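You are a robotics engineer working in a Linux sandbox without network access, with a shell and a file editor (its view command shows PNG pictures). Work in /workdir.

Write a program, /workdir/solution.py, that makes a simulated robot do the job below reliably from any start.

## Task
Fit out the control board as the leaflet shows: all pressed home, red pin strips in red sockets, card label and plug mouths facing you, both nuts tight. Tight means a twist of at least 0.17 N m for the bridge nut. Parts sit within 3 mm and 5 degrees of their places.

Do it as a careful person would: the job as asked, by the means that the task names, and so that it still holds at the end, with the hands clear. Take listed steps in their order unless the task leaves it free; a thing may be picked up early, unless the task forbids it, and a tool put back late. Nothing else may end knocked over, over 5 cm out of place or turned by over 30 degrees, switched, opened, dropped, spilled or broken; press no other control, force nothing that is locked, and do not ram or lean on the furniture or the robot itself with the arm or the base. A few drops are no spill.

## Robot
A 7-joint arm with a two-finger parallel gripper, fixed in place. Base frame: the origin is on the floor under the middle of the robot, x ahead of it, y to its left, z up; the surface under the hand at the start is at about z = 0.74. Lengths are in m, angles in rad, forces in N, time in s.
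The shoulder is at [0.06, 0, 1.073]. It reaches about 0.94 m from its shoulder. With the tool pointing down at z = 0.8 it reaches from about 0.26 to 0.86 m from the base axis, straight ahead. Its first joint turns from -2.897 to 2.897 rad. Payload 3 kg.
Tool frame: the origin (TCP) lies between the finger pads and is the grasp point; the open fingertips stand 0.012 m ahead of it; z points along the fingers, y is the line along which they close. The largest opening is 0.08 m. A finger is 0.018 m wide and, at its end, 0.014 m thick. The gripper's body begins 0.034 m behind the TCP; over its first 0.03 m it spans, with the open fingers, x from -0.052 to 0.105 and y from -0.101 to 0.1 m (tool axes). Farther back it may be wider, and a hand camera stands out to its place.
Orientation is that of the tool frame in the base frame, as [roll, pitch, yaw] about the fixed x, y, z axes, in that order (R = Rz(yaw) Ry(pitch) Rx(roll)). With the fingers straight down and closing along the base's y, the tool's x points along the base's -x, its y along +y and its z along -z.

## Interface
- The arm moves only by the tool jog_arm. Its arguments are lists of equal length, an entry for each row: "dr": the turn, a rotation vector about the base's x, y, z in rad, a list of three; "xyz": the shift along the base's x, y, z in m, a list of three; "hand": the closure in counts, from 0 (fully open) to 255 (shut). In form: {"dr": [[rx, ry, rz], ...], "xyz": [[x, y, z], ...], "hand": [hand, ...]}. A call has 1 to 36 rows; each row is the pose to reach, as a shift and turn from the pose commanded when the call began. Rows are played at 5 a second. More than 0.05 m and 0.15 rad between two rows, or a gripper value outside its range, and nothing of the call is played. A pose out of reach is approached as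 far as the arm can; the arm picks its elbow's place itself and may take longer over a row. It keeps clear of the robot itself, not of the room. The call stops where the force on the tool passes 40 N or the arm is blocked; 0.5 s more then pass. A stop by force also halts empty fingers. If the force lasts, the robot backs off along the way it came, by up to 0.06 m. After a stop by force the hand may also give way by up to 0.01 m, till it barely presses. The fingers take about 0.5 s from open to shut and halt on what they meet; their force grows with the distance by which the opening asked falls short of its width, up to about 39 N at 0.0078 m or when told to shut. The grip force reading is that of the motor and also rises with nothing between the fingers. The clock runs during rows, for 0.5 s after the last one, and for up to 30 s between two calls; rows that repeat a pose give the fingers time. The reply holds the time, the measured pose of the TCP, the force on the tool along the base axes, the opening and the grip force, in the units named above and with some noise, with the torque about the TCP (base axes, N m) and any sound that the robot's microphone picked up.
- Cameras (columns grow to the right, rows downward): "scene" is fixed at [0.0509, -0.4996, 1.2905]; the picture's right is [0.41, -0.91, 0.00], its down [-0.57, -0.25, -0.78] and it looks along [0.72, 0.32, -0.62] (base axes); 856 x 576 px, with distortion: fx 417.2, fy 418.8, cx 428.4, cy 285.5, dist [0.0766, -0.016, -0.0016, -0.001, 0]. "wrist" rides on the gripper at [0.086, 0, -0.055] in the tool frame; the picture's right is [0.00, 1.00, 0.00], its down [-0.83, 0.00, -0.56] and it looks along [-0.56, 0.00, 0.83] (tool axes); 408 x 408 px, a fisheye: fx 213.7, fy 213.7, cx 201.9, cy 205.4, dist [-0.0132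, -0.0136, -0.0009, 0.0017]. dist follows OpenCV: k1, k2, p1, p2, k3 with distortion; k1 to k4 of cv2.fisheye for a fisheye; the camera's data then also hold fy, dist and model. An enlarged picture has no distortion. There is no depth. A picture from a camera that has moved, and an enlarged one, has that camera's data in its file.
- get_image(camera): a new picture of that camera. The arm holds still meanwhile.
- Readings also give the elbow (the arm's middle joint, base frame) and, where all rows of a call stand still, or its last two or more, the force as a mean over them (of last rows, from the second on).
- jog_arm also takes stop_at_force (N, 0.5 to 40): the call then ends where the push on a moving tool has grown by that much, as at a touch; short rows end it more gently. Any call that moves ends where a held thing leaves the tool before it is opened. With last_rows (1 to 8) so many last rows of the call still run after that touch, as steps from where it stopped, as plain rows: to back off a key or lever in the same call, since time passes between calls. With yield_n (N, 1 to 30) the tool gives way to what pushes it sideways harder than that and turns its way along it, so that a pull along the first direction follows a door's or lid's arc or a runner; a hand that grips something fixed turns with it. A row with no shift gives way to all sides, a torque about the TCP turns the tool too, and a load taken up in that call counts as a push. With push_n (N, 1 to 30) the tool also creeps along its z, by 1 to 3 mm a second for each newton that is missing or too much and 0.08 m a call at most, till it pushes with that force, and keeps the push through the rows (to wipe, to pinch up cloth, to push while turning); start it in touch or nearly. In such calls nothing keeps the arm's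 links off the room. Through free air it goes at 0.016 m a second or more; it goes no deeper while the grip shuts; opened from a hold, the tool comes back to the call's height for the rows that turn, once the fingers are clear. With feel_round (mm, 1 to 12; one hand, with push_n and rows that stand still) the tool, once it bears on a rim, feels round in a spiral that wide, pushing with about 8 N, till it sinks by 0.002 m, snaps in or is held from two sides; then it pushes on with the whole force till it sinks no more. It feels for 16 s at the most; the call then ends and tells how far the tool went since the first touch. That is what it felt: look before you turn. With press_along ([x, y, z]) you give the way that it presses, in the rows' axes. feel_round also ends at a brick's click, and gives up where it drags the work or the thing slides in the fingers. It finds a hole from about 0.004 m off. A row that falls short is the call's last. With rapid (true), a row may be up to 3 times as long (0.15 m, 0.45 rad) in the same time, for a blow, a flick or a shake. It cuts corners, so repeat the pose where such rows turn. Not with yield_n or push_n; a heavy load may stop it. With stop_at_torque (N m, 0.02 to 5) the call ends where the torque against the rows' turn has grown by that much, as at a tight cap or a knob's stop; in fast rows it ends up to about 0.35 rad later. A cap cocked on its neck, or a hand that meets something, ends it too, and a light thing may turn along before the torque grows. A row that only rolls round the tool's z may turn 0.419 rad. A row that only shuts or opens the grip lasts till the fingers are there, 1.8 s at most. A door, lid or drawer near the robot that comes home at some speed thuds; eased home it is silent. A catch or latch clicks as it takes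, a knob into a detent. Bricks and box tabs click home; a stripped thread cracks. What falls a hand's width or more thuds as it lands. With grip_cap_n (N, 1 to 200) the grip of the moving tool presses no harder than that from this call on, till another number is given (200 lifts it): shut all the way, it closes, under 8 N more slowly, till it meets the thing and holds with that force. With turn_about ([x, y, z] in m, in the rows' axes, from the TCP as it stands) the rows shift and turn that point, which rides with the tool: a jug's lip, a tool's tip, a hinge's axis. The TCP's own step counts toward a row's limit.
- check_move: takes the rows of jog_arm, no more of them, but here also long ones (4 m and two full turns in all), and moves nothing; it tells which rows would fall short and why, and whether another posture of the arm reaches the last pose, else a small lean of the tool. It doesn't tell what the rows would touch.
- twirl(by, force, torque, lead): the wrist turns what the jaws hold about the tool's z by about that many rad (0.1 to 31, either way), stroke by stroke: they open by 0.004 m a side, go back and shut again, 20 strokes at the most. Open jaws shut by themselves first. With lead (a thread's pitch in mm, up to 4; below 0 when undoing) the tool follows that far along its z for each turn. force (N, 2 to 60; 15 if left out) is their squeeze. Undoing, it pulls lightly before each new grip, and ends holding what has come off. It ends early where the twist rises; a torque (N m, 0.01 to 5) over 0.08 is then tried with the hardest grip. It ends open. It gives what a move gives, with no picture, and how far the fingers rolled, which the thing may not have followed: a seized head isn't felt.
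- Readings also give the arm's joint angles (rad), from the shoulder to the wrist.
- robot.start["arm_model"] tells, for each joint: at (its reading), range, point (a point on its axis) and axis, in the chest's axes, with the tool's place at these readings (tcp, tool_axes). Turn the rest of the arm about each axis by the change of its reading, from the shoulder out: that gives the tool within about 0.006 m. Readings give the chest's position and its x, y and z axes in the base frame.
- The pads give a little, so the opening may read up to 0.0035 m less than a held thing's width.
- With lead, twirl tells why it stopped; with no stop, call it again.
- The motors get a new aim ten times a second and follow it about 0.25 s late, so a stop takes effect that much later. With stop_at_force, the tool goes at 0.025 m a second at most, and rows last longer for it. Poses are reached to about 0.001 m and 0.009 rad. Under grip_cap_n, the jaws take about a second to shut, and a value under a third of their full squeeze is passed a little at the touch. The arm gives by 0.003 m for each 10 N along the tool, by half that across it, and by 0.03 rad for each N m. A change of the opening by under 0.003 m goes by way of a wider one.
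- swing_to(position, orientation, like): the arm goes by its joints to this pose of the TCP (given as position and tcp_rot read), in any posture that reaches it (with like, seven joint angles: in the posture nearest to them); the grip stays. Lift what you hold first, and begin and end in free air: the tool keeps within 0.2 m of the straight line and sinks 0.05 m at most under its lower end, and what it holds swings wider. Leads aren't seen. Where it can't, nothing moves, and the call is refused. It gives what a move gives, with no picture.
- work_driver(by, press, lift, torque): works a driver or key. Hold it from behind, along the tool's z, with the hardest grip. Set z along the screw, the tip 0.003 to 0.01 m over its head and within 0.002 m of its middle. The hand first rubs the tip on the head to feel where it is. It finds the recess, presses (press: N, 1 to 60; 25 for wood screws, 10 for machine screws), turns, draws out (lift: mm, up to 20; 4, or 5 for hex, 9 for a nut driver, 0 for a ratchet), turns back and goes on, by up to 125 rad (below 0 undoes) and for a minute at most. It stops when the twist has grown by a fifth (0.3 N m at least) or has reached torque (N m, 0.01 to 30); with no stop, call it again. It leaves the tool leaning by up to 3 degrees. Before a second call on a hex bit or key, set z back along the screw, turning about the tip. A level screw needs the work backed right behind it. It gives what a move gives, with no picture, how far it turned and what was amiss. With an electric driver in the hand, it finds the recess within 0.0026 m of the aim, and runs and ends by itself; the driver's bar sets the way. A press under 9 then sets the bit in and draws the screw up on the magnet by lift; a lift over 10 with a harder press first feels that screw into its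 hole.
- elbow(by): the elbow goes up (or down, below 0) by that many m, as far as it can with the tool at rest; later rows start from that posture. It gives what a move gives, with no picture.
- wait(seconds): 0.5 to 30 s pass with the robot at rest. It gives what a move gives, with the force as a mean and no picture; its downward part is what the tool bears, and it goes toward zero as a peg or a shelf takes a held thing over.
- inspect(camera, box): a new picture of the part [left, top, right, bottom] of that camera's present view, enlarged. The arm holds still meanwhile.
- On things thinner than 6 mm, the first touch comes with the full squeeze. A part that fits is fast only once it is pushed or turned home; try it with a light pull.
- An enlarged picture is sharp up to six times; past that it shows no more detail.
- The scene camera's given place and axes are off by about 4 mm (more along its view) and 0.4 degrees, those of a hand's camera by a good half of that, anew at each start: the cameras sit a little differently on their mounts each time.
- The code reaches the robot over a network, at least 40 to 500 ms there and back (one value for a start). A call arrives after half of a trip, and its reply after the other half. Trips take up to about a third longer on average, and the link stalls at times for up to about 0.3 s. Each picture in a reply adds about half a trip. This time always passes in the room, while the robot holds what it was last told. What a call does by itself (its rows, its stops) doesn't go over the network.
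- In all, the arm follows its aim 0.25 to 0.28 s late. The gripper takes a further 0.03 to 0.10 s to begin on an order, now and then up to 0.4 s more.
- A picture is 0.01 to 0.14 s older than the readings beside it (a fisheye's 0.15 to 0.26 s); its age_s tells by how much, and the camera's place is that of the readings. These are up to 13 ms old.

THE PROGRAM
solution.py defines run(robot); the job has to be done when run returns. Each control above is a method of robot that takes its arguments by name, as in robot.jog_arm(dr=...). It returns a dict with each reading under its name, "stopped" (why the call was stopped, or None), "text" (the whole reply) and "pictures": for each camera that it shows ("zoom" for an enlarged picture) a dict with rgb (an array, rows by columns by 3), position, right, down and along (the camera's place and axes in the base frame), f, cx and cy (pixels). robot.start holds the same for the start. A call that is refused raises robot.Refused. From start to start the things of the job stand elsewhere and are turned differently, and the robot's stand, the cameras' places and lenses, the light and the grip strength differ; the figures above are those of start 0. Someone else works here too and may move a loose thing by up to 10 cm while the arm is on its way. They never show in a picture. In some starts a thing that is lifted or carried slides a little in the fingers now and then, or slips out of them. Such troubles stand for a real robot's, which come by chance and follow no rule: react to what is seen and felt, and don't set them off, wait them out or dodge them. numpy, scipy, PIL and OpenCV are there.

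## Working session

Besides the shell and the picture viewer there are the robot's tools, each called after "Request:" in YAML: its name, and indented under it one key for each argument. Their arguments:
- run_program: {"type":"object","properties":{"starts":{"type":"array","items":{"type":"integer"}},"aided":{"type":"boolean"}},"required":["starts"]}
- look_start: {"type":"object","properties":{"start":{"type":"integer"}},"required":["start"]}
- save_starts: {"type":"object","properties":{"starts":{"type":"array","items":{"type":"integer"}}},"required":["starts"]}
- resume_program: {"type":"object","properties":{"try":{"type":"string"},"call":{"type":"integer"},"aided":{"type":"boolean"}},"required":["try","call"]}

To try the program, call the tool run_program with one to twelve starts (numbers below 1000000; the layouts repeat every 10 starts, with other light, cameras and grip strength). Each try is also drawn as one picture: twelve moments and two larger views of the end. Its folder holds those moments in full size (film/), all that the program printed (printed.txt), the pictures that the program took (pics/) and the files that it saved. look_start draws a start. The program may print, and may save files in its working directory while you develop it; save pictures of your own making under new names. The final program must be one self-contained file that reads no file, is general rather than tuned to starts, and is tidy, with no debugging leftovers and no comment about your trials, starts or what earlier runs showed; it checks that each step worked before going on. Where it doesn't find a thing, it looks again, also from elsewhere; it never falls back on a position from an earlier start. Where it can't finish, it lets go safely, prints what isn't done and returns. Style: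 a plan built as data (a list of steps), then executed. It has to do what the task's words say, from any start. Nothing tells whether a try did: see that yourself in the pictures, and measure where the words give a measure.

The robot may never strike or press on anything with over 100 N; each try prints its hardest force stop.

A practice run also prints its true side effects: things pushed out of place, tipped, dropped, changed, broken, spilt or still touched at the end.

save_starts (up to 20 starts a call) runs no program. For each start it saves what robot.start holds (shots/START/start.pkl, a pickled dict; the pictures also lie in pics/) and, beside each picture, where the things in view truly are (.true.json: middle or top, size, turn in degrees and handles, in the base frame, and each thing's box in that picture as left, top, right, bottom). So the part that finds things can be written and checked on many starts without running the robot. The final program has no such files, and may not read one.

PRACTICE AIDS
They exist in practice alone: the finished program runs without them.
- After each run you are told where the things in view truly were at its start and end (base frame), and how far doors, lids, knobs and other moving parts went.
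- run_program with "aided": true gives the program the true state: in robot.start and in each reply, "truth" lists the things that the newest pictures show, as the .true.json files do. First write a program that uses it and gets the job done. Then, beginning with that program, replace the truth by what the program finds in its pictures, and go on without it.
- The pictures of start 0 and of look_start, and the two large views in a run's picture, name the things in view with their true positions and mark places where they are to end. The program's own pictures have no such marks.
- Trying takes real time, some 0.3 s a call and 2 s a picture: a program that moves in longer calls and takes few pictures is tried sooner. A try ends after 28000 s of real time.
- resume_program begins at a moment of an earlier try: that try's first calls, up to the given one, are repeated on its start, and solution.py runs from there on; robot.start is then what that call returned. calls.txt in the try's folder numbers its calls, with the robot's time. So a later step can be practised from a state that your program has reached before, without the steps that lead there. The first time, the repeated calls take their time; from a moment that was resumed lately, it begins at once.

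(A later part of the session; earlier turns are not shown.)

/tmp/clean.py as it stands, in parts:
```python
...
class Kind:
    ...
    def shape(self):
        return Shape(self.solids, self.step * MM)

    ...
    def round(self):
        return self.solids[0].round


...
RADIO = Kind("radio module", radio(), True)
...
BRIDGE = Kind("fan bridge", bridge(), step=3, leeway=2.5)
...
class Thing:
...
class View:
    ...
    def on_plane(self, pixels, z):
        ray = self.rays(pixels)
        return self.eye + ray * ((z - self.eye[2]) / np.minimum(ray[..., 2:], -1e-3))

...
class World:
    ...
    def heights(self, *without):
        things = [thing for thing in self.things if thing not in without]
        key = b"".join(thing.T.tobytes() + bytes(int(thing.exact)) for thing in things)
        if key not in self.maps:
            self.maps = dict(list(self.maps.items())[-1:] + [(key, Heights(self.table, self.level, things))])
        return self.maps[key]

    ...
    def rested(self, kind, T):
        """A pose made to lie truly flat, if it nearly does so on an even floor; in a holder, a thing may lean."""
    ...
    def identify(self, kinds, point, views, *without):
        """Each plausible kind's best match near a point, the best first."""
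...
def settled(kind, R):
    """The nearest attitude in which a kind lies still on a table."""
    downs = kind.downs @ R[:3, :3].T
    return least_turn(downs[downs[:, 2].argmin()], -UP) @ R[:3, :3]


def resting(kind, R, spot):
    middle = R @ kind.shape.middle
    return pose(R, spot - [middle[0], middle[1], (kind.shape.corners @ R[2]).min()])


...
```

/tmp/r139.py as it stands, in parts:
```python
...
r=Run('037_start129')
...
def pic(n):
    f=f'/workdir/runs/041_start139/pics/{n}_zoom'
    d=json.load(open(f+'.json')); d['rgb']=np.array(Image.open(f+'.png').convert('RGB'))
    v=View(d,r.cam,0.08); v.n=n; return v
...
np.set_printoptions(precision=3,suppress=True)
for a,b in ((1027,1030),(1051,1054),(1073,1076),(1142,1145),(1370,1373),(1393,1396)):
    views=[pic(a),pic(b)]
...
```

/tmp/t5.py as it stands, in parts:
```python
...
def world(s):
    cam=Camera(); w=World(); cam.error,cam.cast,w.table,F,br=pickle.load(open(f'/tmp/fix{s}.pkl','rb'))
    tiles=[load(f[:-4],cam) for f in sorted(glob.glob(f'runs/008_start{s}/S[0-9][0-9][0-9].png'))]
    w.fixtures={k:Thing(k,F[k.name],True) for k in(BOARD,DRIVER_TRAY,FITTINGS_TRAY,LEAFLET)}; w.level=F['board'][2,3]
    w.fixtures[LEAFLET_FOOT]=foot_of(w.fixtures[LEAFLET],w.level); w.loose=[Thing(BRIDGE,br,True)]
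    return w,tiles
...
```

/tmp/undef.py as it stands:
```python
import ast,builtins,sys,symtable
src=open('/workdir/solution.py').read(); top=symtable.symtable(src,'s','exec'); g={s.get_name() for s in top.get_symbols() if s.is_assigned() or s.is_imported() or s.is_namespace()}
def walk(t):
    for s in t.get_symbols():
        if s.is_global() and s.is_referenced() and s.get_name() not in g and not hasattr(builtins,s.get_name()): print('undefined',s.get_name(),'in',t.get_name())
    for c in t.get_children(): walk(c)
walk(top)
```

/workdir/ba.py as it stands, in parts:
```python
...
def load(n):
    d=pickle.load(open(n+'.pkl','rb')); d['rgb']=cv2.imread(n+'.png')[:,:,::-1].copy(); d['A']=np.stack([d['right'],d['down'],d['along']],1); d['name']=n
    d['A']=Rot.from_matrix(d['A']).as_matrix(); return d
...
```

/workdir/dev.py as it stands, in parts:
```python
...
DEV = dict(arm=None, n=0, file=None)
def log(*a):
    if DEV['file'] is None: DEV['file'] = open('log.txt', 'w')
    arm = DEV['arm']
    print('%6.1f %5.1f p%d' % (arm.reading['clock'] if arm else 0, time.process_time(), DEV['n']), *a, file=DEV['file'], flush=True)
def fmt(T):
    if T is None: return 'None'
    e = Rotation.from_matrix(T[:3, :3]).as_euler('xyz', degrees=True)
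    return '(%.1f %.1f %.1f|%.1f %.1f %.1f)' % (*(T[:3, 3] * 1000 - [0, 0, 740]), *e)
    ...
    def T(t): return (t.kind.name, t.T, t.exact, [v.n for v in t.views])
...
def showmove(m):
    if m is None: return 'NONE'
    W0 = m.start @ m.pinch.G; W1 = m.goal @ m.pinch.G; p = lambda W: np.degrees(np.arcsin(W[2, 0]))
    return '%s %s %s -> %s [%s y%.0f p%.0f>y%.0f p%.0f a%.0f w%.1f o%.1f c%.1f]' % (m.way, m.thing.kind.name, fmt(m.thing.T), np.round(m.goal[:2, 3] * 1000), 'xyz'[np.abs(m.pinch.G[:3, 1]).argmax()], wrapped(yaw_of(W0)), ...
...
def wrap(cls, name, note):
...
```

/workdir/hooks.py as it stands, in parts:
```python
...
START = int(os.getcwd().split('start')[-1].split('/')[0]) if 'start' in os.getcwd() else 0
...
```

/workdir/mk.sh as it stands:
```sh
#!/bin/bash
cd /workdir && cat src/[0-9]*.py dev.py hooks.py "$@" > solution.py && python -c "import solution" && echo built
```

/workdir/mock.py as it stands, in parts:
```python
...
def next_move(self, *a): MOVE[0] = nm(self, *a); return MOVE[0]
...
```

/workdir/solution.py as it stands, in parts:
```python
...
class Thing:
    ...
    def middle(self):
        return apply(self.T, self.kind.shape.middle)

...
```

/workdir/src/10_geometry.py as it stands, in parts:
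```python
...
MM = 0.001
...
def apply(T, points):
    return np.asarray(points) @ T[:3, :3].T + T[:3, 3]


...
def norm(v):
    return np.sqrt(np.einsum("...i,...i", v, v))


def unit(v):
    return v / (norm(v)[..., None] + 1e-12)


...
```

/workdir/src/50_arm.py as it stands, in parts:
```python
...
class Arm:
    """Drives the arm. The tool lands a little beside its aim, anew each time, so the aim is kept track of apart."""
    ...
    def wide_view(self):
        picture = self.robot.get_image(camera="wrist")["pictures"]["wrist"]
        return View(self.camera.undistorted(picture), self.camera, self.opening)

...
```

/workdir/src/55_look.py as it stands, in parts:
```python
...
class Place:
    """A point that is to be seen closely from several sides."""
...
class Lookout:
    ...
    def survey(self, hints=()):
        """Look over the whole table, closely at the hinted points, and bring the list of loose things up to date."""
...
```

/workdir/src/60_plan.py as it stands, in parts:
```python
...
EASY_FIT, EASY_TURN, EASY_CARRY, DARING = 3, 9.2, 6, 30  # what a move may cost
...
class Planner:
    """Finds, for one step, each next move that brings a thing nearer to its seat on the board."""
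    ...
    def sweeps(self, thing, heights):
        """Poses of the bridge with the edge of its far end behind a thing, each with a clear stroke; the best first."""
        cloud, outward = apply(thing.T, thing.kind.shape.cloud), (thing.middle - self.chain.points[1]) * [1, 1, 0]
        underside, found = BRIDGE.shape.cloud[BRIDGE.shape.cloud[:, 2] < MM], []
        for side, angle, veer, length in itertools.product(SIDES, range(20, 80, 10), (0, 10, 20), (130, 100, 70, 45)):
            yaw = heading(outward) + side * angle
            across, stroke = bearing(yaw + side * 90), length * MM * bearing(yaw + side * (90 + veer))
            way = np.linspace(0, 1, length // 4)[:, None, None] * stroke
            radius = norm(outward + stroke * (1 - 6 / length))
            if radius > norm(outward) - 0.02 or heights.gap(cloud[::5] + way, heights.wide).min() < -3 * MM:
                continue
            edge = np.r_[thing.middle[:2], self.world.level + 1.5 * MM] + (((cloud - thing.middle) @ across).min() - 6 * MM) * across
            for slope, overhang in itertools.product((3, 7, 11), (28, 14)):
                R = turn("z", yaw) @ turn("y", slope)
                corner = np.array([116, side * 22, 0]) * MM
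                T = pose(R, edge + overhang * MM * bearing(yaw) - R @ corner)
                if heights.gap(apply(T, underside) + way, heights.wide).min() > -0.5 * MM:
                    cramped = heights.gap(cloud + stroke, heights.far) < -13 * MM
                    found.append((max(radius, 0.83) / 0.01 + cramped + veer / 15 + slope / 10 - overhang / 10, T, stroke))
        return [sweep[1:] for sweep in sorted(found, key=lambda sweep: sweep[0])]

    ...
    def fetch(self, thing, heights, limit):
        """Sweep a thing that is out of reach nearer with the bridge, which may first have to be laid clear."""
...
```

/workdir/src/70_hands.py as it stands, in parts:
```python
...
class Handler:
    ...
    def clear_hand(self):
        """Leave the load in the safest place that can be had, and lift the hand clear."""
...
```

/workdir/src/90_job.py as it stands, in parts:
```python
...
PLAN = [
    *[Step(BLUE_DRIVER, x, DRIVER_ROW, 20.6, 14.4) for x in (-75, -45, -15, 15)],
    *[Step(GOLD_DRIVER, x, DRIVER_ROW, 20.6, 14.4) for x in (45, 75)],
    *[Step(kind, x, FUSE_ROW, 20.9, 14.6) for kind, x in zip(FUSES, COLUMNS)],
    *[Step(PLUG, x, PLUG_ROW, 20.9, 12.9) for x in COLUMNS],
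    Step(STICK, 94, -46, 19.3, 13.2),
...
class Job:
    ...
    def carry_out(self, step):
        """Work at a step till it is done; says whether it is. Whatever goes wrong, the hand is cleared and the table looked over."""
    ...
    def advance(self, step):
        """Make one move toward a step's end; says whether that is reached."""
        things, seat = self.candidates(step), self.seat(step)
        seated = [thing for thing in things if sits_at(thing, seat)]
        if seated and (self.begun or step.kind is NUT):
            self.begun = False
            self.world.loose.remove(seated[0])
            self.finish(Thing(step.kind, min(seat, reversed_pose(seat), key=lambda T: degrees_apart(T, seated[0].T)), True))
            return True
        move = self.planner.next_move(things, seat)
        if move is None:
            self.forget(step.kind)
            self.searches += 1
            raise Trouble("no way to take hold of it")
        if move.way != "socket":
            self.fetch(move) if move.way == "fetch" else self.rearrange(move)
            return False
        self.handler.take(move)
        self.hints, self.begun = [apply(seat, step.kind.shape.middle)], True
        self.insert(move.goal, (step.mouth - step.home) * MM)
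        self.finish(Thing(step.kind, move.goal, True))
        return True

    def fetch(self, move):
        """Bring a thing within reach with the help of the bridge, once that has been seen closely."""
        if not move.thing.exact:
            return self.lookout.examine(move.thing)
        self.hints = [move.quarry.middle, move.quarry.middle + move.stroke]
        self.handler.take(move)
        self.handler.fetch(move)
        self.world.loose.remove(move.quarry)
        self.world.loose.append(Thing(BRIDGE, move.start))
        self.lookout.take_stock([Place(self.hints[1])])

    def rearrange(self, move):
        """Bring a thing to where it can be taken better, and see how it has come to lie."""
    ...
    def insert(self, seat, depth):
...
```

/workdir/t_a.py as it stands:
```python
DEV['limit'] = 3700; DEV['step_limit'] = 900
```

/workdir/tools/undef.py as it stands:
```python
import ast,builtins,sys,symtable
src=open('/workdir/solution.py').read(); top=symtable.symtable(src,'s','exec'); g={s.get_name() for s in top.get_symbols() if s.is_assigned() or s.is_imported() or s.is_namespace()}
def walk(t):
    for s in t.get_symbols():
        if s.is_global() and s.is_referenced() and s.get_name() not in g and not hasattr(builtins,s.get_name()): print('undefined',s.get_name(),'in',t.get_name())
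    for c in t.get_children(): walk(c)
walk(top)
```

```bash
cd /workdir; tail -25 dev.py | cut -c1-220; cat > t_f.py <<'E'
DEV['limit'] = 1000; DEV['step_limit'] = 500
wrap(Handler, 'fetch', lambda s, r, pre, m: log(' fetched'))
_play = Arm.play
def _p(self, rows, **o):
    try: return _play(self, rows, **o)
    finally:
        if self.load is not None and self.load.kind is BRIDGE:
            log('  play', len(rows), np.round(self.T[:3, 3] * 1000), np.round(self.force, 1), self.reading['moment'], round(self.opening * 1000, 1))
            if len(rows) > 2: self.wide_view()
Arm.play = _p
def trial(robot):
    job = Job(robot)
    if START == 142:
        for step in PLAN[:4]: print(job.carry_out(step))
        return
    job.lookout.survey(); job.stale = False
    W, ch = job.world, job.arm.chain
    for th in sorted([t for t in W.loose if t.kind is not BRIDGE], key=lambda t: -norm(t.middle - ch.points[1]))[:2]:
        try:
            for _ in range(4):
                P = Planner(W, ch); mv = P.fetch(th, W.heights(th), DARING); log('MOVE', showmove(mv), th.kind.name, fmt(th.T), mv and (mv.stroke, mv.pinch.G[0, 3]))
                if mv is None: break
                exact = mv.thing.exact
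                job.fetch(mv) if mv.way == 'fetch' else job.rearrange(mv)
                if exact and mv.way == 'fetch':
                    print(th.kind.name, np.round(th.middle, 3), 'meant', np.round(th.middle + mv.stroke, 3), 'found', np.round(W.loose[-1].middle, 3), W.loose[-1].kind.name, round(W.loose[-1].tilt), 'grip', round(mv.pinch.G[0, 3], 3)); break
        except Exception as e:
            print('trouble', repr(e)); log(traceback.format_exc()); job.handler.clear_hand(); job.lookout.survey()
E
grep -n "def run\|trial\|main" dev.py hooks.py t_b.py | cut -c1-160; cat t_b.py | head -20 | cut -c1-200
```

```text
            log('TROUBLE in', name, str(t)[:150], fmtm(DEV['m']) if 'm' in DEV else ''); raise
        note(self, r, pre, *a, **k); return r
    setattr(cls, name, new)
wrap(Lookout, 'examine', lambda s, r, pre, t: log('examined', t.kind.name, fmtm(DEV['m']), fmt(t.T)))
class Spy:
    def __init__(s, robot): s.r = robot
    def __getattr__(s, n):
        f = getattr(s.r, n)
        if n in ('start', 'Refused'): return f
        def g(**k):
            r = f(**k); DEV['truth'] = r.get('truth')
            d = {a: b for a, b in r.items() if a not in ('pictures', 'text', 'chest axes', 'chest position')}
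            d['call'] = (n, {a: (len(b), b[-1]) if a in ('xyz', 'dr', 'hand') else b for a, b in k.items()})
            if 'feel_round' in k or n == 'twirl' or r.get('stopped') or r.get('heard'): d['text'] = r['text']
            with open('calls.pkl', 'ab') as h: pickle.dump(d, h)
            if n == 'twirl': log(' twirl', k, 'z %.1f' % (r['position'][2] * 1000 - 740), r.get('fingers rolled'), r.get('strokes'), r['moment'], 'q7 %.2f' % r['joint angles'][6], r.get('heard') or '', str(r['stopped'])[
            elif (r.get('stopped') or r.get('heard')) and not (DEV.get('quiet') and 'as much as was asked' in str(r.get('stopped'))): log('   !', n, r.get('heard') or '', str(r.get('stopped') or '')[:130], r['ft_force'])
            if r.get('clock', 0) > DEV.get('limit', 1e9): raise SystemExit('time limit')
            return r
        return g
_run = run
def run(robot):
    try: _run(Spy(robot))
    except BaseException: traceback.print_exc(); log(traceback.format_exc())
    snapshot(DEV['arm'].world, 'end'); import resource; print(resource.getrusage(0).ru_maxrss // 1024, 'MB', round(DEV['arm'].reading['clock']), 's', round(time.process_time()), 'cpu', DEV['n'], 'pics')
dev.py:99:def run(robot):
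TESTS = {3: ('020_start3', [(0, (737, 301)), 6, 7, 8]), 24: ('030_start24', [(0, (867, 355)), 6, 9, 15]), 20: ('030_start20', [(0, (881, 336)), (4, (865, 286)), 8, 12, 13]),
         26: ('030_start26', [(0, (830, 312)), (1, (717, 166)), 12, 13, 7]), 21: ('030_start21', [6, 7, 8, (4, (508, 424))]), 29: ('030_start29', [6, 7, 8, 14]),
         28: ('030_start28', [16, 17, 18, 12, 13]), 22: (None, [14, 8, 7, 6])}
def _run(robot):
    folder, steps = TESTS[START]; job = Job(robot)
    if folder: preload(job, '/workdir/runs/' + folder)
    every = job.candidates
    for s in steps:
        number, near = s if isinstance(s, tuple) else (s, None); step = PLAN[number]; others = []
        if near:
            like = sorted((t.middle for t in job.world.loose if t.kind is step.kind), key=lambda m: norm(m[:2] - np.array(near) * MM)); others = like[1:]
        def only(step):
            things = [t for t in every(step) if all(norm((t.middle - o)[:2]) > 10 * MM for o in others)]
            if not things: job.searches += 1; raise Trouble('target not in sight')
            return things
        job.candidates = only
        print('step', number, job.carry_out(step))
DEV['limit'] = 1150; DEV['step_limit'] = 600
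```

```bash
cd /workdir; sed -i 's/^def trial(robot)/def _run(robot)/; s|    job.lookout.survey(); job.stale = False|    preload(job, "/workdir/runs/030_start%d" % START)|' t_f.py; ls runs/030_start2*/worlds.pkl runs/030_start2*/views.pkl | wc -l; ./mk.sh t_f.py; python /tmp/undef.py
```

```text
16
built
```

Request:
run_program:
  starts: [142,21,24,26,28,29]
  aided: true

```text
start 142: the program ran to its end; ended at 617 s after 358 calls; force stops 0; side effects: none; picture: runs/042_start142/film.png
truly, at the start (base frame, m): control board middle [0.648, 0.102, 0.77], turned -95.0 degrees; fan bridge middle [0.5, 0.123, 0.747], turned 84.0 degrees; blue stepper driver middle [0.736, 0.571, 0.751], turned 19.0 degrees; blue stepper driver middle [0.634, 0.526, 0.751], turned 41.0 degrees; blue stepper driver middle [0.736, 0.528, 0.747], turned 179.0 degrees; blue stepper driver middle [0.754, 0.358, 0.755], turned -133.0 degrees; gold stepper driver middle [0.473, 0.296, 0.751], turned 103.0 degrees; gold stepper driver middle [0.667, 0.432, 0.755], turned 131.0 degrees; red fuse middle [0.401, -0.138, 0.742], turned 145.0 degrees; blue fuse middle [0.771, -0.029, 0.742], turned -139.0 degrees; yellow fuse middle [0.553, -0.283, 0.746], turned 146.0 degrees; terminal plug middle [0.674, -0.127, 0.755], turned 44.0 degrees; terminal plug middle [0.82, -0.204, 0.751], turned 180.0 degrees; terminal plug middle [0.776, 0.037, 0.751], turned 35.0 degrees; plug-in relay middle [0.638, -0.38, 0.755], turned -113.0 degrees; radio module middle [0.543, -0.145, 0.752], turned 117.0 degrees
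truly, at the end (base frame, m): control board middle [0.648, 0.102, 0.77], turned -95.0 degrees; fan bridge middle [0.5, 0.123, 0.747], turned 84.0 degrees; blue stepper driver middle [0.689, 0.114, 0.765], turned -95.0 degrees; blue stepper driver middle [0.694, 0.174, 0.765], turned -94.0 degrees; blue stepper driver middle [0.686, 0.084, 0.765], turned -95.0 degrees; blue stepper driver middle [0.691, 0.144, 0.765], turned -95.0 degrees; gold stepper driver middle [0.473, 0.296, 0.751], turned 103.0 degrees; gold stepper driver middle [0.667, 0.432, 0.755], turned 131.0 degrees; red fuse middle [0.401, -0.138, 0.742], turned 145.0 degrees; blue fuse middle [0.771, -0.029, 0.742], turned -139.0 degrees; yellow fuse middle [0.553, -0.283, 0.746], turned 146.0 degrees; terminal plug middle [0.674, -0.127, 0.755], turned 44.0 degrees; terminal plug middle [0.82, -0.204, 0.751], turned 180.0 degrees; terminal plug middle [0.776, 0.037, 0.751], turned 35.0 degrees; plug-in relay middle [0.638, -0.38, 0.755], turned -113.0 degrees; radio module middle [0.543, -0.145, 0.752], turned 117.0 degrees
True
True
True
True
386 MB 617 s 30 cpu 118 pics

start 21: the program ran to its end; ended at 0 s after 0 calls; force stops 0; side effects: none; picture: runs/042_start21/film.png
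truly, at the start (base frame, m): control board middle [0.646, 0.061, 0.77], turned -92.0 degrees; fan bridge middle [0.581, 0.333, 0.761], turned -90.0 degrees; blue stepper driver middle [0.829, 0.296, 0.751], turned 89.0 degrees; blue stepper driver middle [0.768, -0.011, 0.751], turned -17.0 degrees; blue stepper driver middle [0.531, 0.112, 0.751], turned -144.0 degrees; blue stepper driver middle [0.395, 0.245, 0.751], turned 150.0 degrees; gold stepper driver middle [0.754, 0.471, 0.751], turned -13.0 degrees; gold stepper driver middle [0.507, 0.424, 0.75], turned -161.0 degrees; red fuse middle [0.476, -0.273, 0.742], turned -118.0 degrees; blue fuse middle [0.708, -0.241, 0.746], turned -67.0 degrees; yellow fuse middle [0.542, -0.14, 0.746], turned 93.0 degrees; terminal plug middle [0.472, 0.083, 0.751], turned -174.0 degrees; terminal plug middle [0.479, -0.008, 0.751], turned 103.0 degrees; terminal plug middle [0.77, -0.074, 0.751], turned 33.0 degrees; plug-in relay middle [0.79, -0.309, 0.755], turned -64.0 degrees; radio module middle [0.732, -0.42, 0.748], turned -138.0 degrees
truly, at the end (base frame, m): control board middle [0.646, 0.061, 0.77], turned -92.0 degrees; fan bridge middle [0.581, 0.333, 0.761], turned -90.0 degrees; blue stepper driver middle [0.829, 0.296, 0.751], turned 89.0 degrees; blue stepper driver middle [0.768, -0.011, 0.751], turned -17.0 degrees; blue stepper driver middle [0.531, 0.112, 0.751], turned -144.0 degrees; blue stepper driver middle [0.395, 0.245, 0.751], turned 150.0 degrees; gold stepper driver middle [0.754, 0.471, 0.751], turned -13.0 degrees; gold stepper driver middle [0.507, 0.424, 0.75], turned -161.0 degrees; red fuse middle [0.476, -0.273, 0.742], turned -118.0 degrees; blue fuse middle [0.708,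 -0.241, 0.746], turned -67.0 degrees; yellow fuse middle [0.542, -0.14, 0.746], turned 93.0 degrees; terminal plug middle [0.472, 0.083, 0.751], turned -174.0 degrees; terminal plug middle [0.479, -0.008, 0.751], turned 103.0 degrees; terminal plug middle [0.77, -0.074, 0.751], turned 33.0 degrees; plug-in relay middle [0.79, -0.309, 0.755], turned -64.0 degrees; radio module middle [0.732, -0.42, 0.748], turned -138.0 degrees
171 MB 0 s 1 cpu 37 pics

start 24: the program ran to its end; ended at 197 s after 105 calls; force stops 0; side effects: none; picture: runs/042_start24/film.png
truly, at the start (base frame, m): control board middle [0.684, 0.051, 0.77], turned -90.0 degrees; fan bridge middle [0.546, 0.304, 0.76], turned -87.0 degrees; blue stepper driver middle [0.735, 0.231, 0.755], turned 53.0 degrees; blue stepper driver middle [0.867, 0.355, 0.751], turned 33.0 degrees; blue stepper driver middle [0.82, 0.323, 0.751], turned -42.0 degrees; blue stepper driver middle [0.702, 0.536, 0.751], turned 61.0 degrees; gold stepper driver middle [0.536, 0.111, 0.751], turned 140.0 degrees; gold stepper driver middle [0.687, 0.296, 0.755], turned -143.0 degrees; red fuse middle [0.731, -0.09, 0.742], turned 96.0 degrees; blue fuse middle [0.505, 0.012, 0.742], turned -122.0 degrees; yellow fuse middle [0.546, -0.055, 0.742], turned -34.0 degrees; terminal plug middle [0.438, -0.015, 0.751], turned 130.0 degrees; terminal plug middle [0.617, -0.143, 0.75], turned -92.0 degrees; terminal plug middle [0.678, -0.144, 0.755], turned -120.0 degrees; plug-in relay middle [0.648, -0.409, 0.748], turned -178.0 degrees; radio module middle [0.478, -0.39, 0.748], turned -71.0 degrees
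truly, at the end (base frame, m): control board middle [0.684, 0.051, 0.77], turned -90.0 degrees; fan bridge middle [0.546, 0.303, 0.76], turned -86.0 degrees; blue stepper driver middle [0.735, 0.231, 0.755], turned 53.0 degrees; blue stepper driver middle [0.82, 0.323, 0.751], turned -42.0 degrees; blue stepper driver middle [0.706, 0.498, 0.751], turned 90.0 degrees; gold stepper driver middle [0.536, 0.111, 0.751], turned 140.0 degrees; gold stepper driver middle [0.687, 0.296, 0.755], turned -143.0 degrees; red fuse middle [0.731, -0.09, 0.742], turned 96.0 degrees; blue fuse middle [0.505, 0.012, 0.742], turned -122.0 degrees; yellow fuse middle [0.546, -0.055, 0.742], turned -34.0 degrees; terminal plug middle [0.438, -0.015, 0.751], turned 130.0 degrees; terminal plug middle [0.617, -0.143, 0.75], turned -92.0 degrees; terminal plug middle [0.678, -0.144, 0.755], turned -120.0 degrees; plug-in relay middle [0.648, -0.409, 0.748], turned -178.0 degrees; radio module middle [0.478, -0.39, 0.748], turned -71.0 degrees; memory card middle [0.582, -0.267, 0.76], turned -90.0 degrees
blue driver [0.867 0.355 0.751] meant [0.854 0.312 0.751] found [0.855 0.318 0.751] blue driver 0 grip -0.055
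blue driver [0.703 0.536 0.751] meant [0.703 0.491 0.751] found [0.707 0.498 0.751] blue driver 0 grip -0.055
283 MB 197 s 6 cpu 69 pics

start 26: the program ran to its end; ended at 208 s after 104 calls; force stops 0; side effects: none; picture: runs/042_start26/film.png
truly, at the start (base frame, m): control board middle [0.519, -0.033, 0.77], turned 4.0 degrees; fan bridge middle [0.506, 0.216, 0.754], turned -89.0 degrees; blue stepper driver middle [0.83, 0.312, 0.751], turned 131.0 degrees; blue stepper driver middle [0.742, -0.007, 0.751], turned 14.0 degrees; blue stepper driver middle [0.749, 0.114, 0.751], turned -155.0 degrees; blue stepper driver middle [0.718, 0.166, 0.757], turned -22.0 degrees; gold stepper driver middle [0.594, 0.234, 0.755], turned -134.0 degrees; gold stepper driver middle [0.622, 0.375, 0.755], turned -173.0 degrees; red fuse middle [0.719, 0.051, 0.742], turned 98.0 degrees; blue fuse middle [0.767, -0.245, 0.742], turned -173.0 degrees; yellow fuse middle [0.718, -0.147, 0.742], turned -94.0 degrees; terminal plug middle [0.523, -0.38, 0.755], turned -57.0 degrees; terminal plug middle [0.659, 0.08, 0.751], turned -112.0 degrees; terminal plug middle [0.667, -0.307, 0.755], turned 176.0 degrees; plug-in relay middle [0.64, 0.125, 0.755], turned -41.0 degrees; radio module middle [0.512, -0.235, 0.753], turned 104.0 degrees
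truly, at the end (base frame, m): control board middle [0.519, -0.033, 0.77], turned 4.0 degrees; fan bridge middle [0.505, 0.215, 0.754], turned -89.0 degrees; blue stepper driver middle [0.821, 0.277, 0.751], turned 162.0 degrees; blue stepper driver middle [0.742, -0.007, 0.751], turned 14.0 degrees; blue stepper driver middle [0.749, 0.114, 0.751], turned -155.0 degrees; blue stepper driver middle [0.718, 0.166, 0.757], turned -22.0 degrees; gold stepper driver middle [0.594, 0.234, 0.755], turned -134.0 degrees; gold stepper driver middle [0.622, 0.375, 0.755], turned -173.0 degrees; red fuse middle [0.719, 0.051, 0.742], turned 98.0 degrees; terminal plug middle [0.523, -0.38, 0.755], turned -57.0 degrees; terminal plug middle [0.659, 0.08, 0.751], turned -112.0 degrees; plug-in relay middle [0.64, 0.125, 0.755], turned -41.0 degrees; radio module middle [0.512, -0.235, 0.753], turned 104.0 degrees; memory card middle [0.564, -0.346, 0.76], turned -85.0 degrees; memory stick middle [0.569, -0.404, 0.764], turned -85.0 degrees; control board parts tray middle [0.646, 0.29, 0.747], turned -90.0 degrees
nut [ 0.824 -0.324  0.746] meant [ 0.811 -0.281  0.746] found [ 0.815 -0.286  0.746] nut 0 grip -0.055
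blue driver [0.83  0.312 0.751] meant [0.816 0.269 0.751] found [0.821 0.278 0.751] blue driver 0 grip -0.055
283 MB 207 s 6 cpu 68 pics

start 28: the program ran to its end; ended at 83 s after 45 calls; force stops 0; side effects: none; picture: runs/042_start28/film.png
truly, at the start (base frame, m): control board middle [0.633, 0.094, 0.77], turned -86.0 degrees; fan bridge middle [0.537, 0.381, 0.759], turned -119.0 degrees; blue stepper driver middle [0.747, 0.344, 0.755], turned 68.0 degrees; blue stepper driver middle [0.44, 0.139, 0.751], turned 72.0 degrees; blue stepper driver middle [0.758, 0.146, 0.751], turned 72.0 degrees; blue stepper driver middle [0.765, 0.304, 0.755], turned 114.0 degrees; gold stepper driver middle [0.66, 0.277, 0.755], turned -19.0 degrees; gold stepper driver middle [0.462, 0.234, 0.751], turned 109.0 degrees; red fuse middle [0.551, -0.295, 0.746], turned 98.0 degrees; blue fuse middle [0.703, -0.112, 0.746], turned -119.0 degrees; yellow fuse middle [0.771, 0.107, 0.742], turned 6.0 degrees; terminal plug middle [0.457, -0.095, 0.751], turned -42.0 degrees; terminal plug middle [0.873, -0.23, 0.751], turned 42.0 degrees; terminal plug middle [0.707, -0.357, 0.751], turned 95.0 degrees; plug-in relay middle [0.8, -0.179, 0.755], turned -114.0 degrees; radio module middle [0.41, -0.073, 0.748], turned 152.0 degrees
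truly, at the end (base frame, m): control board middle [0.633, 0.094, 0.77], turned -86.0 degrees; fan bridge middle [0.538, 0.381, 0.759], turned -119.0 degrees; blue stepper driver middle [0.747, 0.344, 0.755], turned 68.0 degrees; blue stepper driver middle [0.44, 0.139, 0.751], turned 72.0 degrees; blue stepper driver middle [0.758, 0.146, 0.751], turned 72.0 degrees; blue stepper driver middle [0.765, 0.304, 0.755], turned 114.0 degrees; gold stepper driver middle [0.66, 0.277, 0.755], turned -19.0 degrees; gold stepper driver middle [0.462, 0.234, 0.751], turned 109.0 degrees; red fuse middle [0.551, -0.295, 0.746], turned 98.0 degrees; blue fuse middle [0.703, -0.112, 0.746], turned -119.0 degrees; yellow fuse middle [0.771, 0.107, 0.742], turned 6.0 degrees; terminal plug middle [0.457, -0.095, 0.751], turned -42.0 degrees; terminal plug middle [0.846, -0.168, 0.746], turned 24.0 degrees; terminal plug middle [0.707, -0.357, 0.751], turned 95.0 degrees; plug-in relay middle [0.8, -0.179, 0.755], turned -114.0 degrees; radio module middle [0.41, -0.073, 0.748], turned 152.0 degrees
plug [ 0.873 -0.23   0.752] meant [ 0.844 -0.166  0.752] found [ 0.847 -0.168  0.747] plug 90 grip -0.055
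255 MB 83 s 4 cpu 51 pics

start 29: the program ran to its end; ended at 139 s after 72 calls; force stops 0; side effects: none; picture: runs/042_start29/film.png
truly, at the start (base frame, m): control board middle [0.661, 0.048, 0.77], turned -90.0 degrees; fan bridge middle [0.469, 0.402, 0.747], turned -98.0 degrees; blue stepper driver middle [0.728, 0.435, 0.755], turned -22.0 degrees; blue stepper driver middle [0.568, 0.356, 0.755], turned 66.0 degrees; blue stepper driver middle [0.66, 0.345, 0.755], turned 91.0 degrees; blue stepper driver middle [0.716, 0.393, 0.755], turned 77.0 degrees; gold stepper driver middle [0.655, 0.383, 0.755], turned 97.0 degrees; gold stepper driver middle [0.495, 0.087, 0.751], turned 136.0 degrees; red fuse middle [0.865, -0.275, 0.742], turned 24.0 degrees; blue fuse middle [0.536, -0.29, 0.75], turned 91.0 degrees; yellow fuse middle [0.694, -0.277, 0.746], turned -83.0 degrees; terminal plug middle [0.618, -0.138, 0.755], turned -69.0 degrees; terminal plug middle [0.559, 0.054, 0.751], turned 92.0 degrees; terminal plug middle [0.771, -0.076, 0.751], turned 61.0 degrees; plug-in relay middle [0.508, -0.131, 0.755], turned 153.0 degrees; radio module middle [0.745, -0.388, 0.75], turned -4.0 degrees
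truly, at the end (base frame, m): control board middle [0.661, 0.048, 0.77], turned -90.0 degrees; fan bridge middle [0.343, 0.36, 0.747], turned -99.0 degrees; blue stepper driver middle [0.728, 0.435, 0.755], turned -22.0 degrees; blue stepper driver middle [0.569, 0.356, 0.755], turned 66.0 degrees; blue stepper driver middle [0.66, 0.345, 0.755], turned 91.0 degrees; blue stepper driver middle [0.717, 0.393, 0.755], turned 77.0 degrees; gold stepper driver middle [0.656, 0.383, 0.755], turned 97.0 degrees; gold stepper driver middle [0.495, 0.087, 0.751], turned 136.0 degrees; red fuse middle [0.861, -0.196, 0.742], turned 27.0 degrees; blue fuse middle [0.536, -0.29, 0.75], turned 91.0 degrees; yellow fuse middle [0.694, -0.277, 0.746], turned -83.0 degrees; terminal plug middle [0.618, -0.138, 0.755], turned -69.0 degrees; terminal plug middle [0.559, 0.054, 0.751], turned 92.0 degrees; terminal plug middle [0.771, -0.076, 0.751], turned 61.0 degrees; plug-in relay middle [0.508, -0.131, 0.755], turned 153.0 degrees; radio module middle [0.745, -0.388, 0.75], turned -4.0 degrees
red fuse [ 0.866 -0.275  0.743] meant [ 0.864 -0.175  0.743] found [0.344 0.36  0.747] fan bridge 0 grip -0.055
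260 MB 139 s 6 cpu 56 pics
```

```bash
cd /workdir; grep -E "MOVE|TROUBLE|STEP|BUG" runs/042_start142/log.txt | cut -c1-190; cat runs/042_start29/log.txt | cut -c1-170 | tail -40; ls runs/042_start29/pics | grep wrist.png | sort -n | tr '\n' ' '; ls runs/042_start26/pics | grep wrist.png | sort -n | tr '\n' ' '
```

```text
   0.0   0.5 p0 === STEP 0 blue driver
 226.3  24.0 p95 MOVE socket blue driver (633.4 526.4 -0.0|-0.0 -0.0 40.8) -> [694. 174.] [y y-139 p0>y85 p-0 a78 w11.9 o25.4 c1.1]
 284.2  24.4 p98 === STEP 1 blue driver
 284.2  24.7 p98 MOVE socket blue driver (753.5 357.8 4.0|-0.0 0.0 -132.6) -> [691. 144.] [y y47 p-0>y85 p-0 a110 w12.5 o25.4 c0.0]
 334.8  25.1 p101 === STEP 2 blue driver
 334.8  25.4 p101 MOVE table blue driver (735.4 570.4 -0.0|0.0 0.0 19.1) -> [ 350. -360.] [y y-161 p36>y-11 p36 a56 w12.5 o25.4 c4.5]
 387.3  26.2 p104 MOVE socket blue driver (349.3 -360.4 -0.0|0.0 0.0 169.3) -> [689. 114.] [y y-11 p-0>y85 p-0 a110 w12.5 o25.4 c0.0]
 448.9  26.8 p109 === STEP 3 blue driver
 448.9  27.8 p109 MOVE table blue driver (735.5 517.0 8.7|97.5 0.0 179.2) -> [ 361. -360.] [x y-91 p44>y-1 p44 a24 w20.3 o30.3 c5.4]
 503.2  28.5 p112 MOVE table blue driver (361.9 -360.0 8.7|97.5 0.0 -92.4) -> [ 349. -360.] [x y178 p55>y-0 p-39 a42 w14.0 o30.3 c8.1]
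 560.9  29.2 p115 MOVE socket blue driver (348.6 -360.0 -0.0|-0.0 0.0 89.9) -> [686.  84.] [y y90 p0>y-95 p0 a110 w12.5 o25.4 c0.0]
  13.9   3.8 p37  over s1134 e0.94 c0.91 l549 dinf [-0.41  0.6   0.  ] TRUE fan bridge d[0.2 1.2 0.6] dyaw -180 tilt 0/1 z[ 0. 14.]
  19.9   3.8 p37   off 1.1 -> 1.1 [-0.1  0.2 -0.2]
  24.0   3.8 p37   play 9 [462. 358. 778.] [ 0.2 -0.1 -0.4] [0.01, 0.0, 0.01] 39.2
  27.1   3.9 p38   play 10 [463. 356. 795.] [-0.3  0.1 -0.3] [0.0, -0.01, -0.01] 39.2
  27.1   3.9 p39  took 39.2 [-0.06  0.    0.37]
  30.9   3.9 p39   play 2 [342. 318. 797.] [ 0.   0.  -0.6] [0.05, -0.02, -0.03] 39.2
  30.9   3.9 p39 travel (343.5 315.4 55.9|180.0 0.0 -98.3) err 2.6 [-0.05 -0.    0.04 -0.   -0.03  0.01  0.02]
  30.9   3.9 p39    ! jog_arm  stopped in row 10: the held thing left the tool; the commanded pose is now the measured one [-0.2, -0.4, -0.4]
  35.9   3.9 p39   play 8 [343. 317. 772.] [-0.1  0.1  0.2] [-0.04, 0.0, -0.02] 0.0
  35.9   4.0 p40   push 2  [-313.0 -313.2 5.6|0.3 -0.1 172.0] d [-0.4 -0.1 -5.6] [-0.1  0.1  0.2] 
  40.6   4.4 p40 MOVE fetch fan bridge (350.0 360.0 0.3|-0.0 0.0 81.7) -> [ 780. -317.] [y y-98 p-30>y1 p-23 a56 w39.7 o54.0 c0.0] red fuse (862.3 -266.7 2.3|-87.5 0.0 -1
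  44.2   4.5 p40 travel (331.7 233.5 121.7|-180.0 0.0 -98.1) err 2.1 [ 0.02 -0.   -0.02 -0.01  0.01  0.01 -0.01]
  48.0   4.5 p41 travel (459.9 285.1 121.7|-180.0 0.0 -98.1) err 2.5 [ 0.04  0.   -0.05 -0.    0.02  0.   -0.02]
  55.3   4.6 p43 travel (278.4 417.7 121.7|-180.0 0.0 -98.0) err 2.2 [-0.09  0.    0.08 -0.   -0.03  0.    0.02]
  55.3   4.7 p44 examined fan bridge s4387 e0.90 c0.95 l1897 dinf (344.2 360.1 -0.2|-0.3 0.0 80.8)
  55.3   5.2 p44 MOVE fetch fan bridge (344.2 360.1 -0.2|-0.3 0.0 80.8) -> [ 780. -317.] [y y81 p-21>y1 p-14 a73 w39.7 o54.0 c0.0] red fuse (862.3 -266.7 2.3|-87.5 0.0 -1
  61.1   5.2 p44 travel (335.2 305.8 51.9|-179.7 21.0 -99.1) err 2.4 [ 0.73 -0.09 -0.33 -0.18  2.6   0.48 -2.14]
  61.1   5.3 p45  over s817 e0.94 c0.90 l434 dinf [-0.    0.01  0.  ] TRUE fan bridge d[-0.3  1.1  0. ] dyaw -180 tilt 0/0 z[ 0. 14.]
  66.8   5.3 p45   off 0.8 -> 0.8 [ 0.2 -0.   0.4]
  70.9   5.3 p45   play 9 [335. 306. 775.] [-0.1  0.3 -0.6] [-0.04, -0.02, -0.02] 39.4
  74.0   5.3 p46   play 10 [336. 307. 793.] [ 0.1 -0.1 -0.7] [-0.03, 0.02, 0.0] 39.4
  74.0   5.4 p47  took 39.4 [-0.18  0.    0.2 ]
  83.5   5.4 p47   play 3 [ 727. -319.  912.] [-0.   0.3 -0.9] [-0.03, 0.05, -0.02] 39.4
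  83.5   5.4 p48 swing [ 0.   -0.   -0.   -0.    0.    0.01 -0.01]
  86.1   5.4 p48   play 7 [ 729. -318.  815.] [ 0.1  0.1 -0.7] [0.02, 0.04, -0.01] 39.4
  96.2   5.5 p49   play 26 [ 726. -218.  785.] [0.6 0.5 0.2] [0.01, -0.04, -0.02] 39.4
  97.8   5.5 p50   play 2 [ 725. -225.  786.] [ 0.6 -0.8 -0.7] [0.02, 0.09, 0.0] 39.4
 100.6   5.5 p50   play 10 [ 724. -224.  815.] [ 0.5 -0.  -0.6] [0.0, 0.03, -0.01] 39.4
 109.8   5.6 p51   play 3 [336. 305. 912.] [-0.2  0.3 -0.6] [-0.04, -0.02, 0.02] 39.4
 109.8   5.6 p52 swing [-0.02 -0.01  0.02 -0.   -0.    0.01 -0.  ]
 112.6   5.6 p52   play 8 [336. 306. 793.] [ 0.   0.  -1.5] [-0.05, 0.01, 0.0] 39.4
 112.6   5.7 p53 travel (335.2 305.6 52.0|-179.7 21.0 -99.1) err 1.1 [ 0.62 -0.09 -0.21 -0.19  2.56  0.46 -2.11]
 119.0   5.7 p53   play 8 [334. 306. 762.] [-0.2 -0.1  0.9] [-0.01, 0.05, 0.0] 39.4
 119.0   5.7 p54   push 2  [-312.5 -318.7 -0.6|-0.5 0.1 170.7] d [-0.1  0.  -1.8] [-0.2 -0.1  0.9] 
 123.7   5.7 p54  fetched
 131.5   5.8 p54 swing [-0.   -0.    0.   -0.    0.    0.01  0.  ]
 134.1   5.8 p54 travel (748.5 -139.5 112.1|-180.0 0.0 -99.4) err 2.4 [-0.01 -0.    0.01  0.01 -0.01 -0.01  0.01]
 139.0   5.8 p55 travel (809.2 -238.9 112.1|180.0 0.0 -60.0) err 3.7 [-0.07  0.01  0.11 -0.02 -0.11  0.01  0.03]
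 139.0   6.1 p56 identify [ 864. -175.    3.] [55, 56] red fuse s-105 e0.43 c0.67 l166 dinf (867.2 -184.0 -7.2|-37.1 -29.1 149.5);
 139.0   6.1 p56 MOVE NONE blue driver (728.8 434.6 4.3|-0.0 0.0 -22.0) None
000_wrist.png 013_wrist.png 016_wrist.png 022_wrist.png 049_wrist.png 052_wrist.png 057_wrist.png 060_wrist.png 064_wrist.png 067_wrist.png 072_wrist.png 075_wrist.png 079_wrist.png 000_wrist.png 025_wrist.png 028_wrist.png 033_wrist.png 036_wrist.png 040_wrist.png 043_wrist.png 048_wrist.png 051_wrist.png 055_wrist.png 091_wrist.png 094_wrist.png 099_wrist.png 101_wrist.png 105_wrist.png 108_wrist.png 113_wrist.png 115_wrist.png 119_wrist.png 
```

View /workdir/runs/042_start24/film.png

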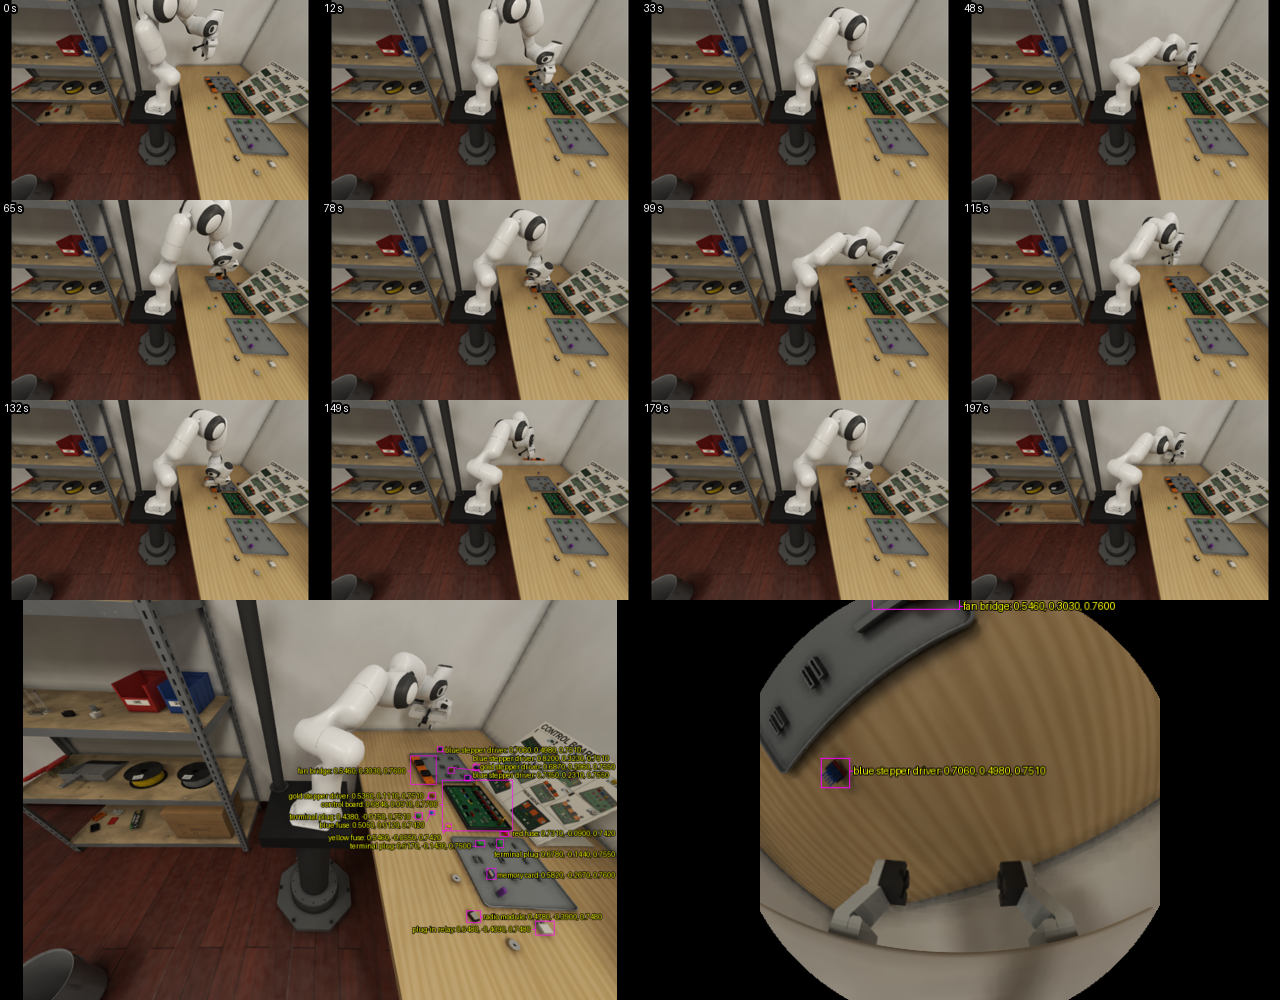

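```bash
cd /workdir; cat > /tmp/ed9.py <<'E'
import sys; sys.path.insert(0,'/tmp'); from sub import *
sub('src/90_job.py','''        if move.way != "socket":
            self.fetch(move) if move.way == "fetch" else self.rearrange(move)
            return False
''','''        if move.way == "fetch":
            self.fetch(move)
            return False
        if move.way != "socket":
            self.rearrange(move)
            return False
''')
sub('src/90_job.py','''        self.hints = [move.quarry.middle, move.quarry.middle + move.stroke]
''','''        landing = move.quarry.middle + move.stroke - 10 * MM * unit(move.stroke)
        self.hints = [move.quarry.middle, landing]
''')
sub('src/90_job.py','Place(self.hints[1])','Place(landing)')
E
python /tmp/ed9.py; ./mk.sh t_a.py; python /tmp/undef.py
python - <<'E'
s=open('/tmp/r139.py').read()
s=s[:s.index('for a,b in')]+'''
views=[pic(1393),pic(1396)]
p=np.mean([v.on_plane(np.array([204,204.]),W.level+.009) for v in views],0)
kind,m=W.identify({RADIO},p,views)[0]
th=Thing(kind,W.rested(kind,m.T),True,views); P=Planner(W,r.chain)
for _ in range(4):
    W.loose.append(th); mv=P.next_move([th],seat); W.loose.remove(th)
    if mv is None or mv.way=='socket': break
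    th=Thing(kind,resting(kind,settled(kind,mv.goal),np.r_[apply(mv.goal,kind.shape.middle)[:2],W.level]),True)
'''
open('/tmp/r139b.py','w').write(s)
E
(timeout 150 python /tmp/r139b.py 2>&1 | cut -c1-200 > /tmp/o0.txt & timeout 150 python mock.py > /tmp/o1.txt 2>&1; wait); cat /tmp/o0.txt; tail -5 /tmp/o1.txt | cut -c1-200; grep -c BUG /tmp/o1.txt; awk 'length>132' src/[0-9]*.py | wc -l
```

```text
built
[('fan bridge', array([0.469, 0.402, 0.747])), ('nut', array([ 0.731, -0.184,  0.75 ])), ('nut', array([ 0.386, -0.231,  0.746])), ('relay', array([ 0.508, -0.131,  0.755]))]
   0.0   1.7 p0 identify [448.   3.   9.] [1393, 1396] radio module s358 e0.94 c0.88 l511 d66 (460.4 -0.2 14.2|-113.6 0.4 90.9);
   0.0  21.5 p0 MOVE table radio module (460.4 -0.2 12.8|-113.4 -0.0 90.9) -> [458.   0.] [x y1 p1>y1 p1 a27 w26.0 o36.0 c3.3]
   0.0  40.5 p0 MOVE table radio module (457.5 0.1 12.8|-113.4 -0.0 90.9) -> [442.  -0.] [x y-179 p-1>y1 p-1 a27 w26.0 o36.0 c3.3]
   0.0  61.0 p0 MOVE table radio module (442.5 -0.1 12.8|-113.4 -0.0 -89.1) -> [450.  -3.] [x y1 p53>y90 p-36 a20 w26.0 o36.0 c14.0]
   0.0  61.4 p0 MOVE socket radio module (450.0 0.0 -0.1|0.0 0.0 -0.0) -> [620.  -7.] [y y-0 p0>y-90 p-0 a90 w14.0 o30.5 c0.0]
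The board is fitted out.
203 MB 2188 s 25 cpu 146 pics
0
5
```

```bash
cd /workdir; awk 'length>132 {print FILENAME": "length": "$0}' src/[0-9]*.py | cut -c1-200; awk 'length>132' old/src_2015/[0-9]*.py | wc -l; python - <<'E'
import sys; sys.path.insert(0,'/tmp'); from sub import *
sub('src/60_plan.py','''            edge = np.r_[thing.middle[:2], self.world.level + 1.5 * MM] + (((cloud - thing.middle) @ across).min() - 6 * MM) * across
''','''            behind = ((cloud - thing.middle) @ across).min() - 6 * MM
            edge = np.r_[thing.middle[:2], self.world.level + 1.5 * MM] + behind * across
''')
E
cp -r src old/src_2302; cat src/[0-9]*.py > solution.py; python -c "import solution; print('ok')"; timeout 60 python /tmp/f4.py 0 | sed 's/np.float64//g' | cut -c1-200; grep -n "open(\|pickle\|DEV\|truth" solution.py
```

```text
src/30_view.py: 133: SHIFTS = np.array([s for s in itertools.product(range(-SHIFT, SHIFT + 1), repeat=2) if sum(s) % 2 == 0 and np.hypot(*s) < SHIFT + 1])
src/60_plan.py: 133:             edge = np.r_[thing.middle[:2], self.world.level + 1.5 * MM] + (((cloud - thing.middle) @ across).min() - 6 * MM) * across
src/60_plan.py: 133:         ways = [np.outer(np.arange(3, length + 1, 3) * MM, bearing(a)) for length in (12, 21, 30, 45, 60) for a in range(0, 360, 15)]
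src/70_hands.py: 134: FEELERS = np.array([(0, 0, 0), (0, 1, 0), (0, -1, 0), (1, 0, 0), (-1, 0, 0), (0, 2, 0), (0, -2, 0), (2, 0, 0), (-2, 0, 0)]) * 0.9 * MM
src/90_job.py: 133:         """Work at a step till it is done; says whether it is. Whatever goes wrong, the hand is cleared and the table looked over."""
4
ok
037_start122 blue driver [0.797 0.583 0.751] r 0.94 views [(0.24), (0.31)] t 0.6 fetch fan bridge (500.3 123.1 -1.8|-0.1 -0.5 84.2) -> [786. 489.] [y y84 p-31>y58 p-19 a56 w39.7 o54.0 c0.0] ((0.882), 
    ways True True
036_start110 blue driver [0.972 0.298 0.751] r 0.959 views [(0.28), (0.49)] t 0.4 NONE None nsweeps 9
```

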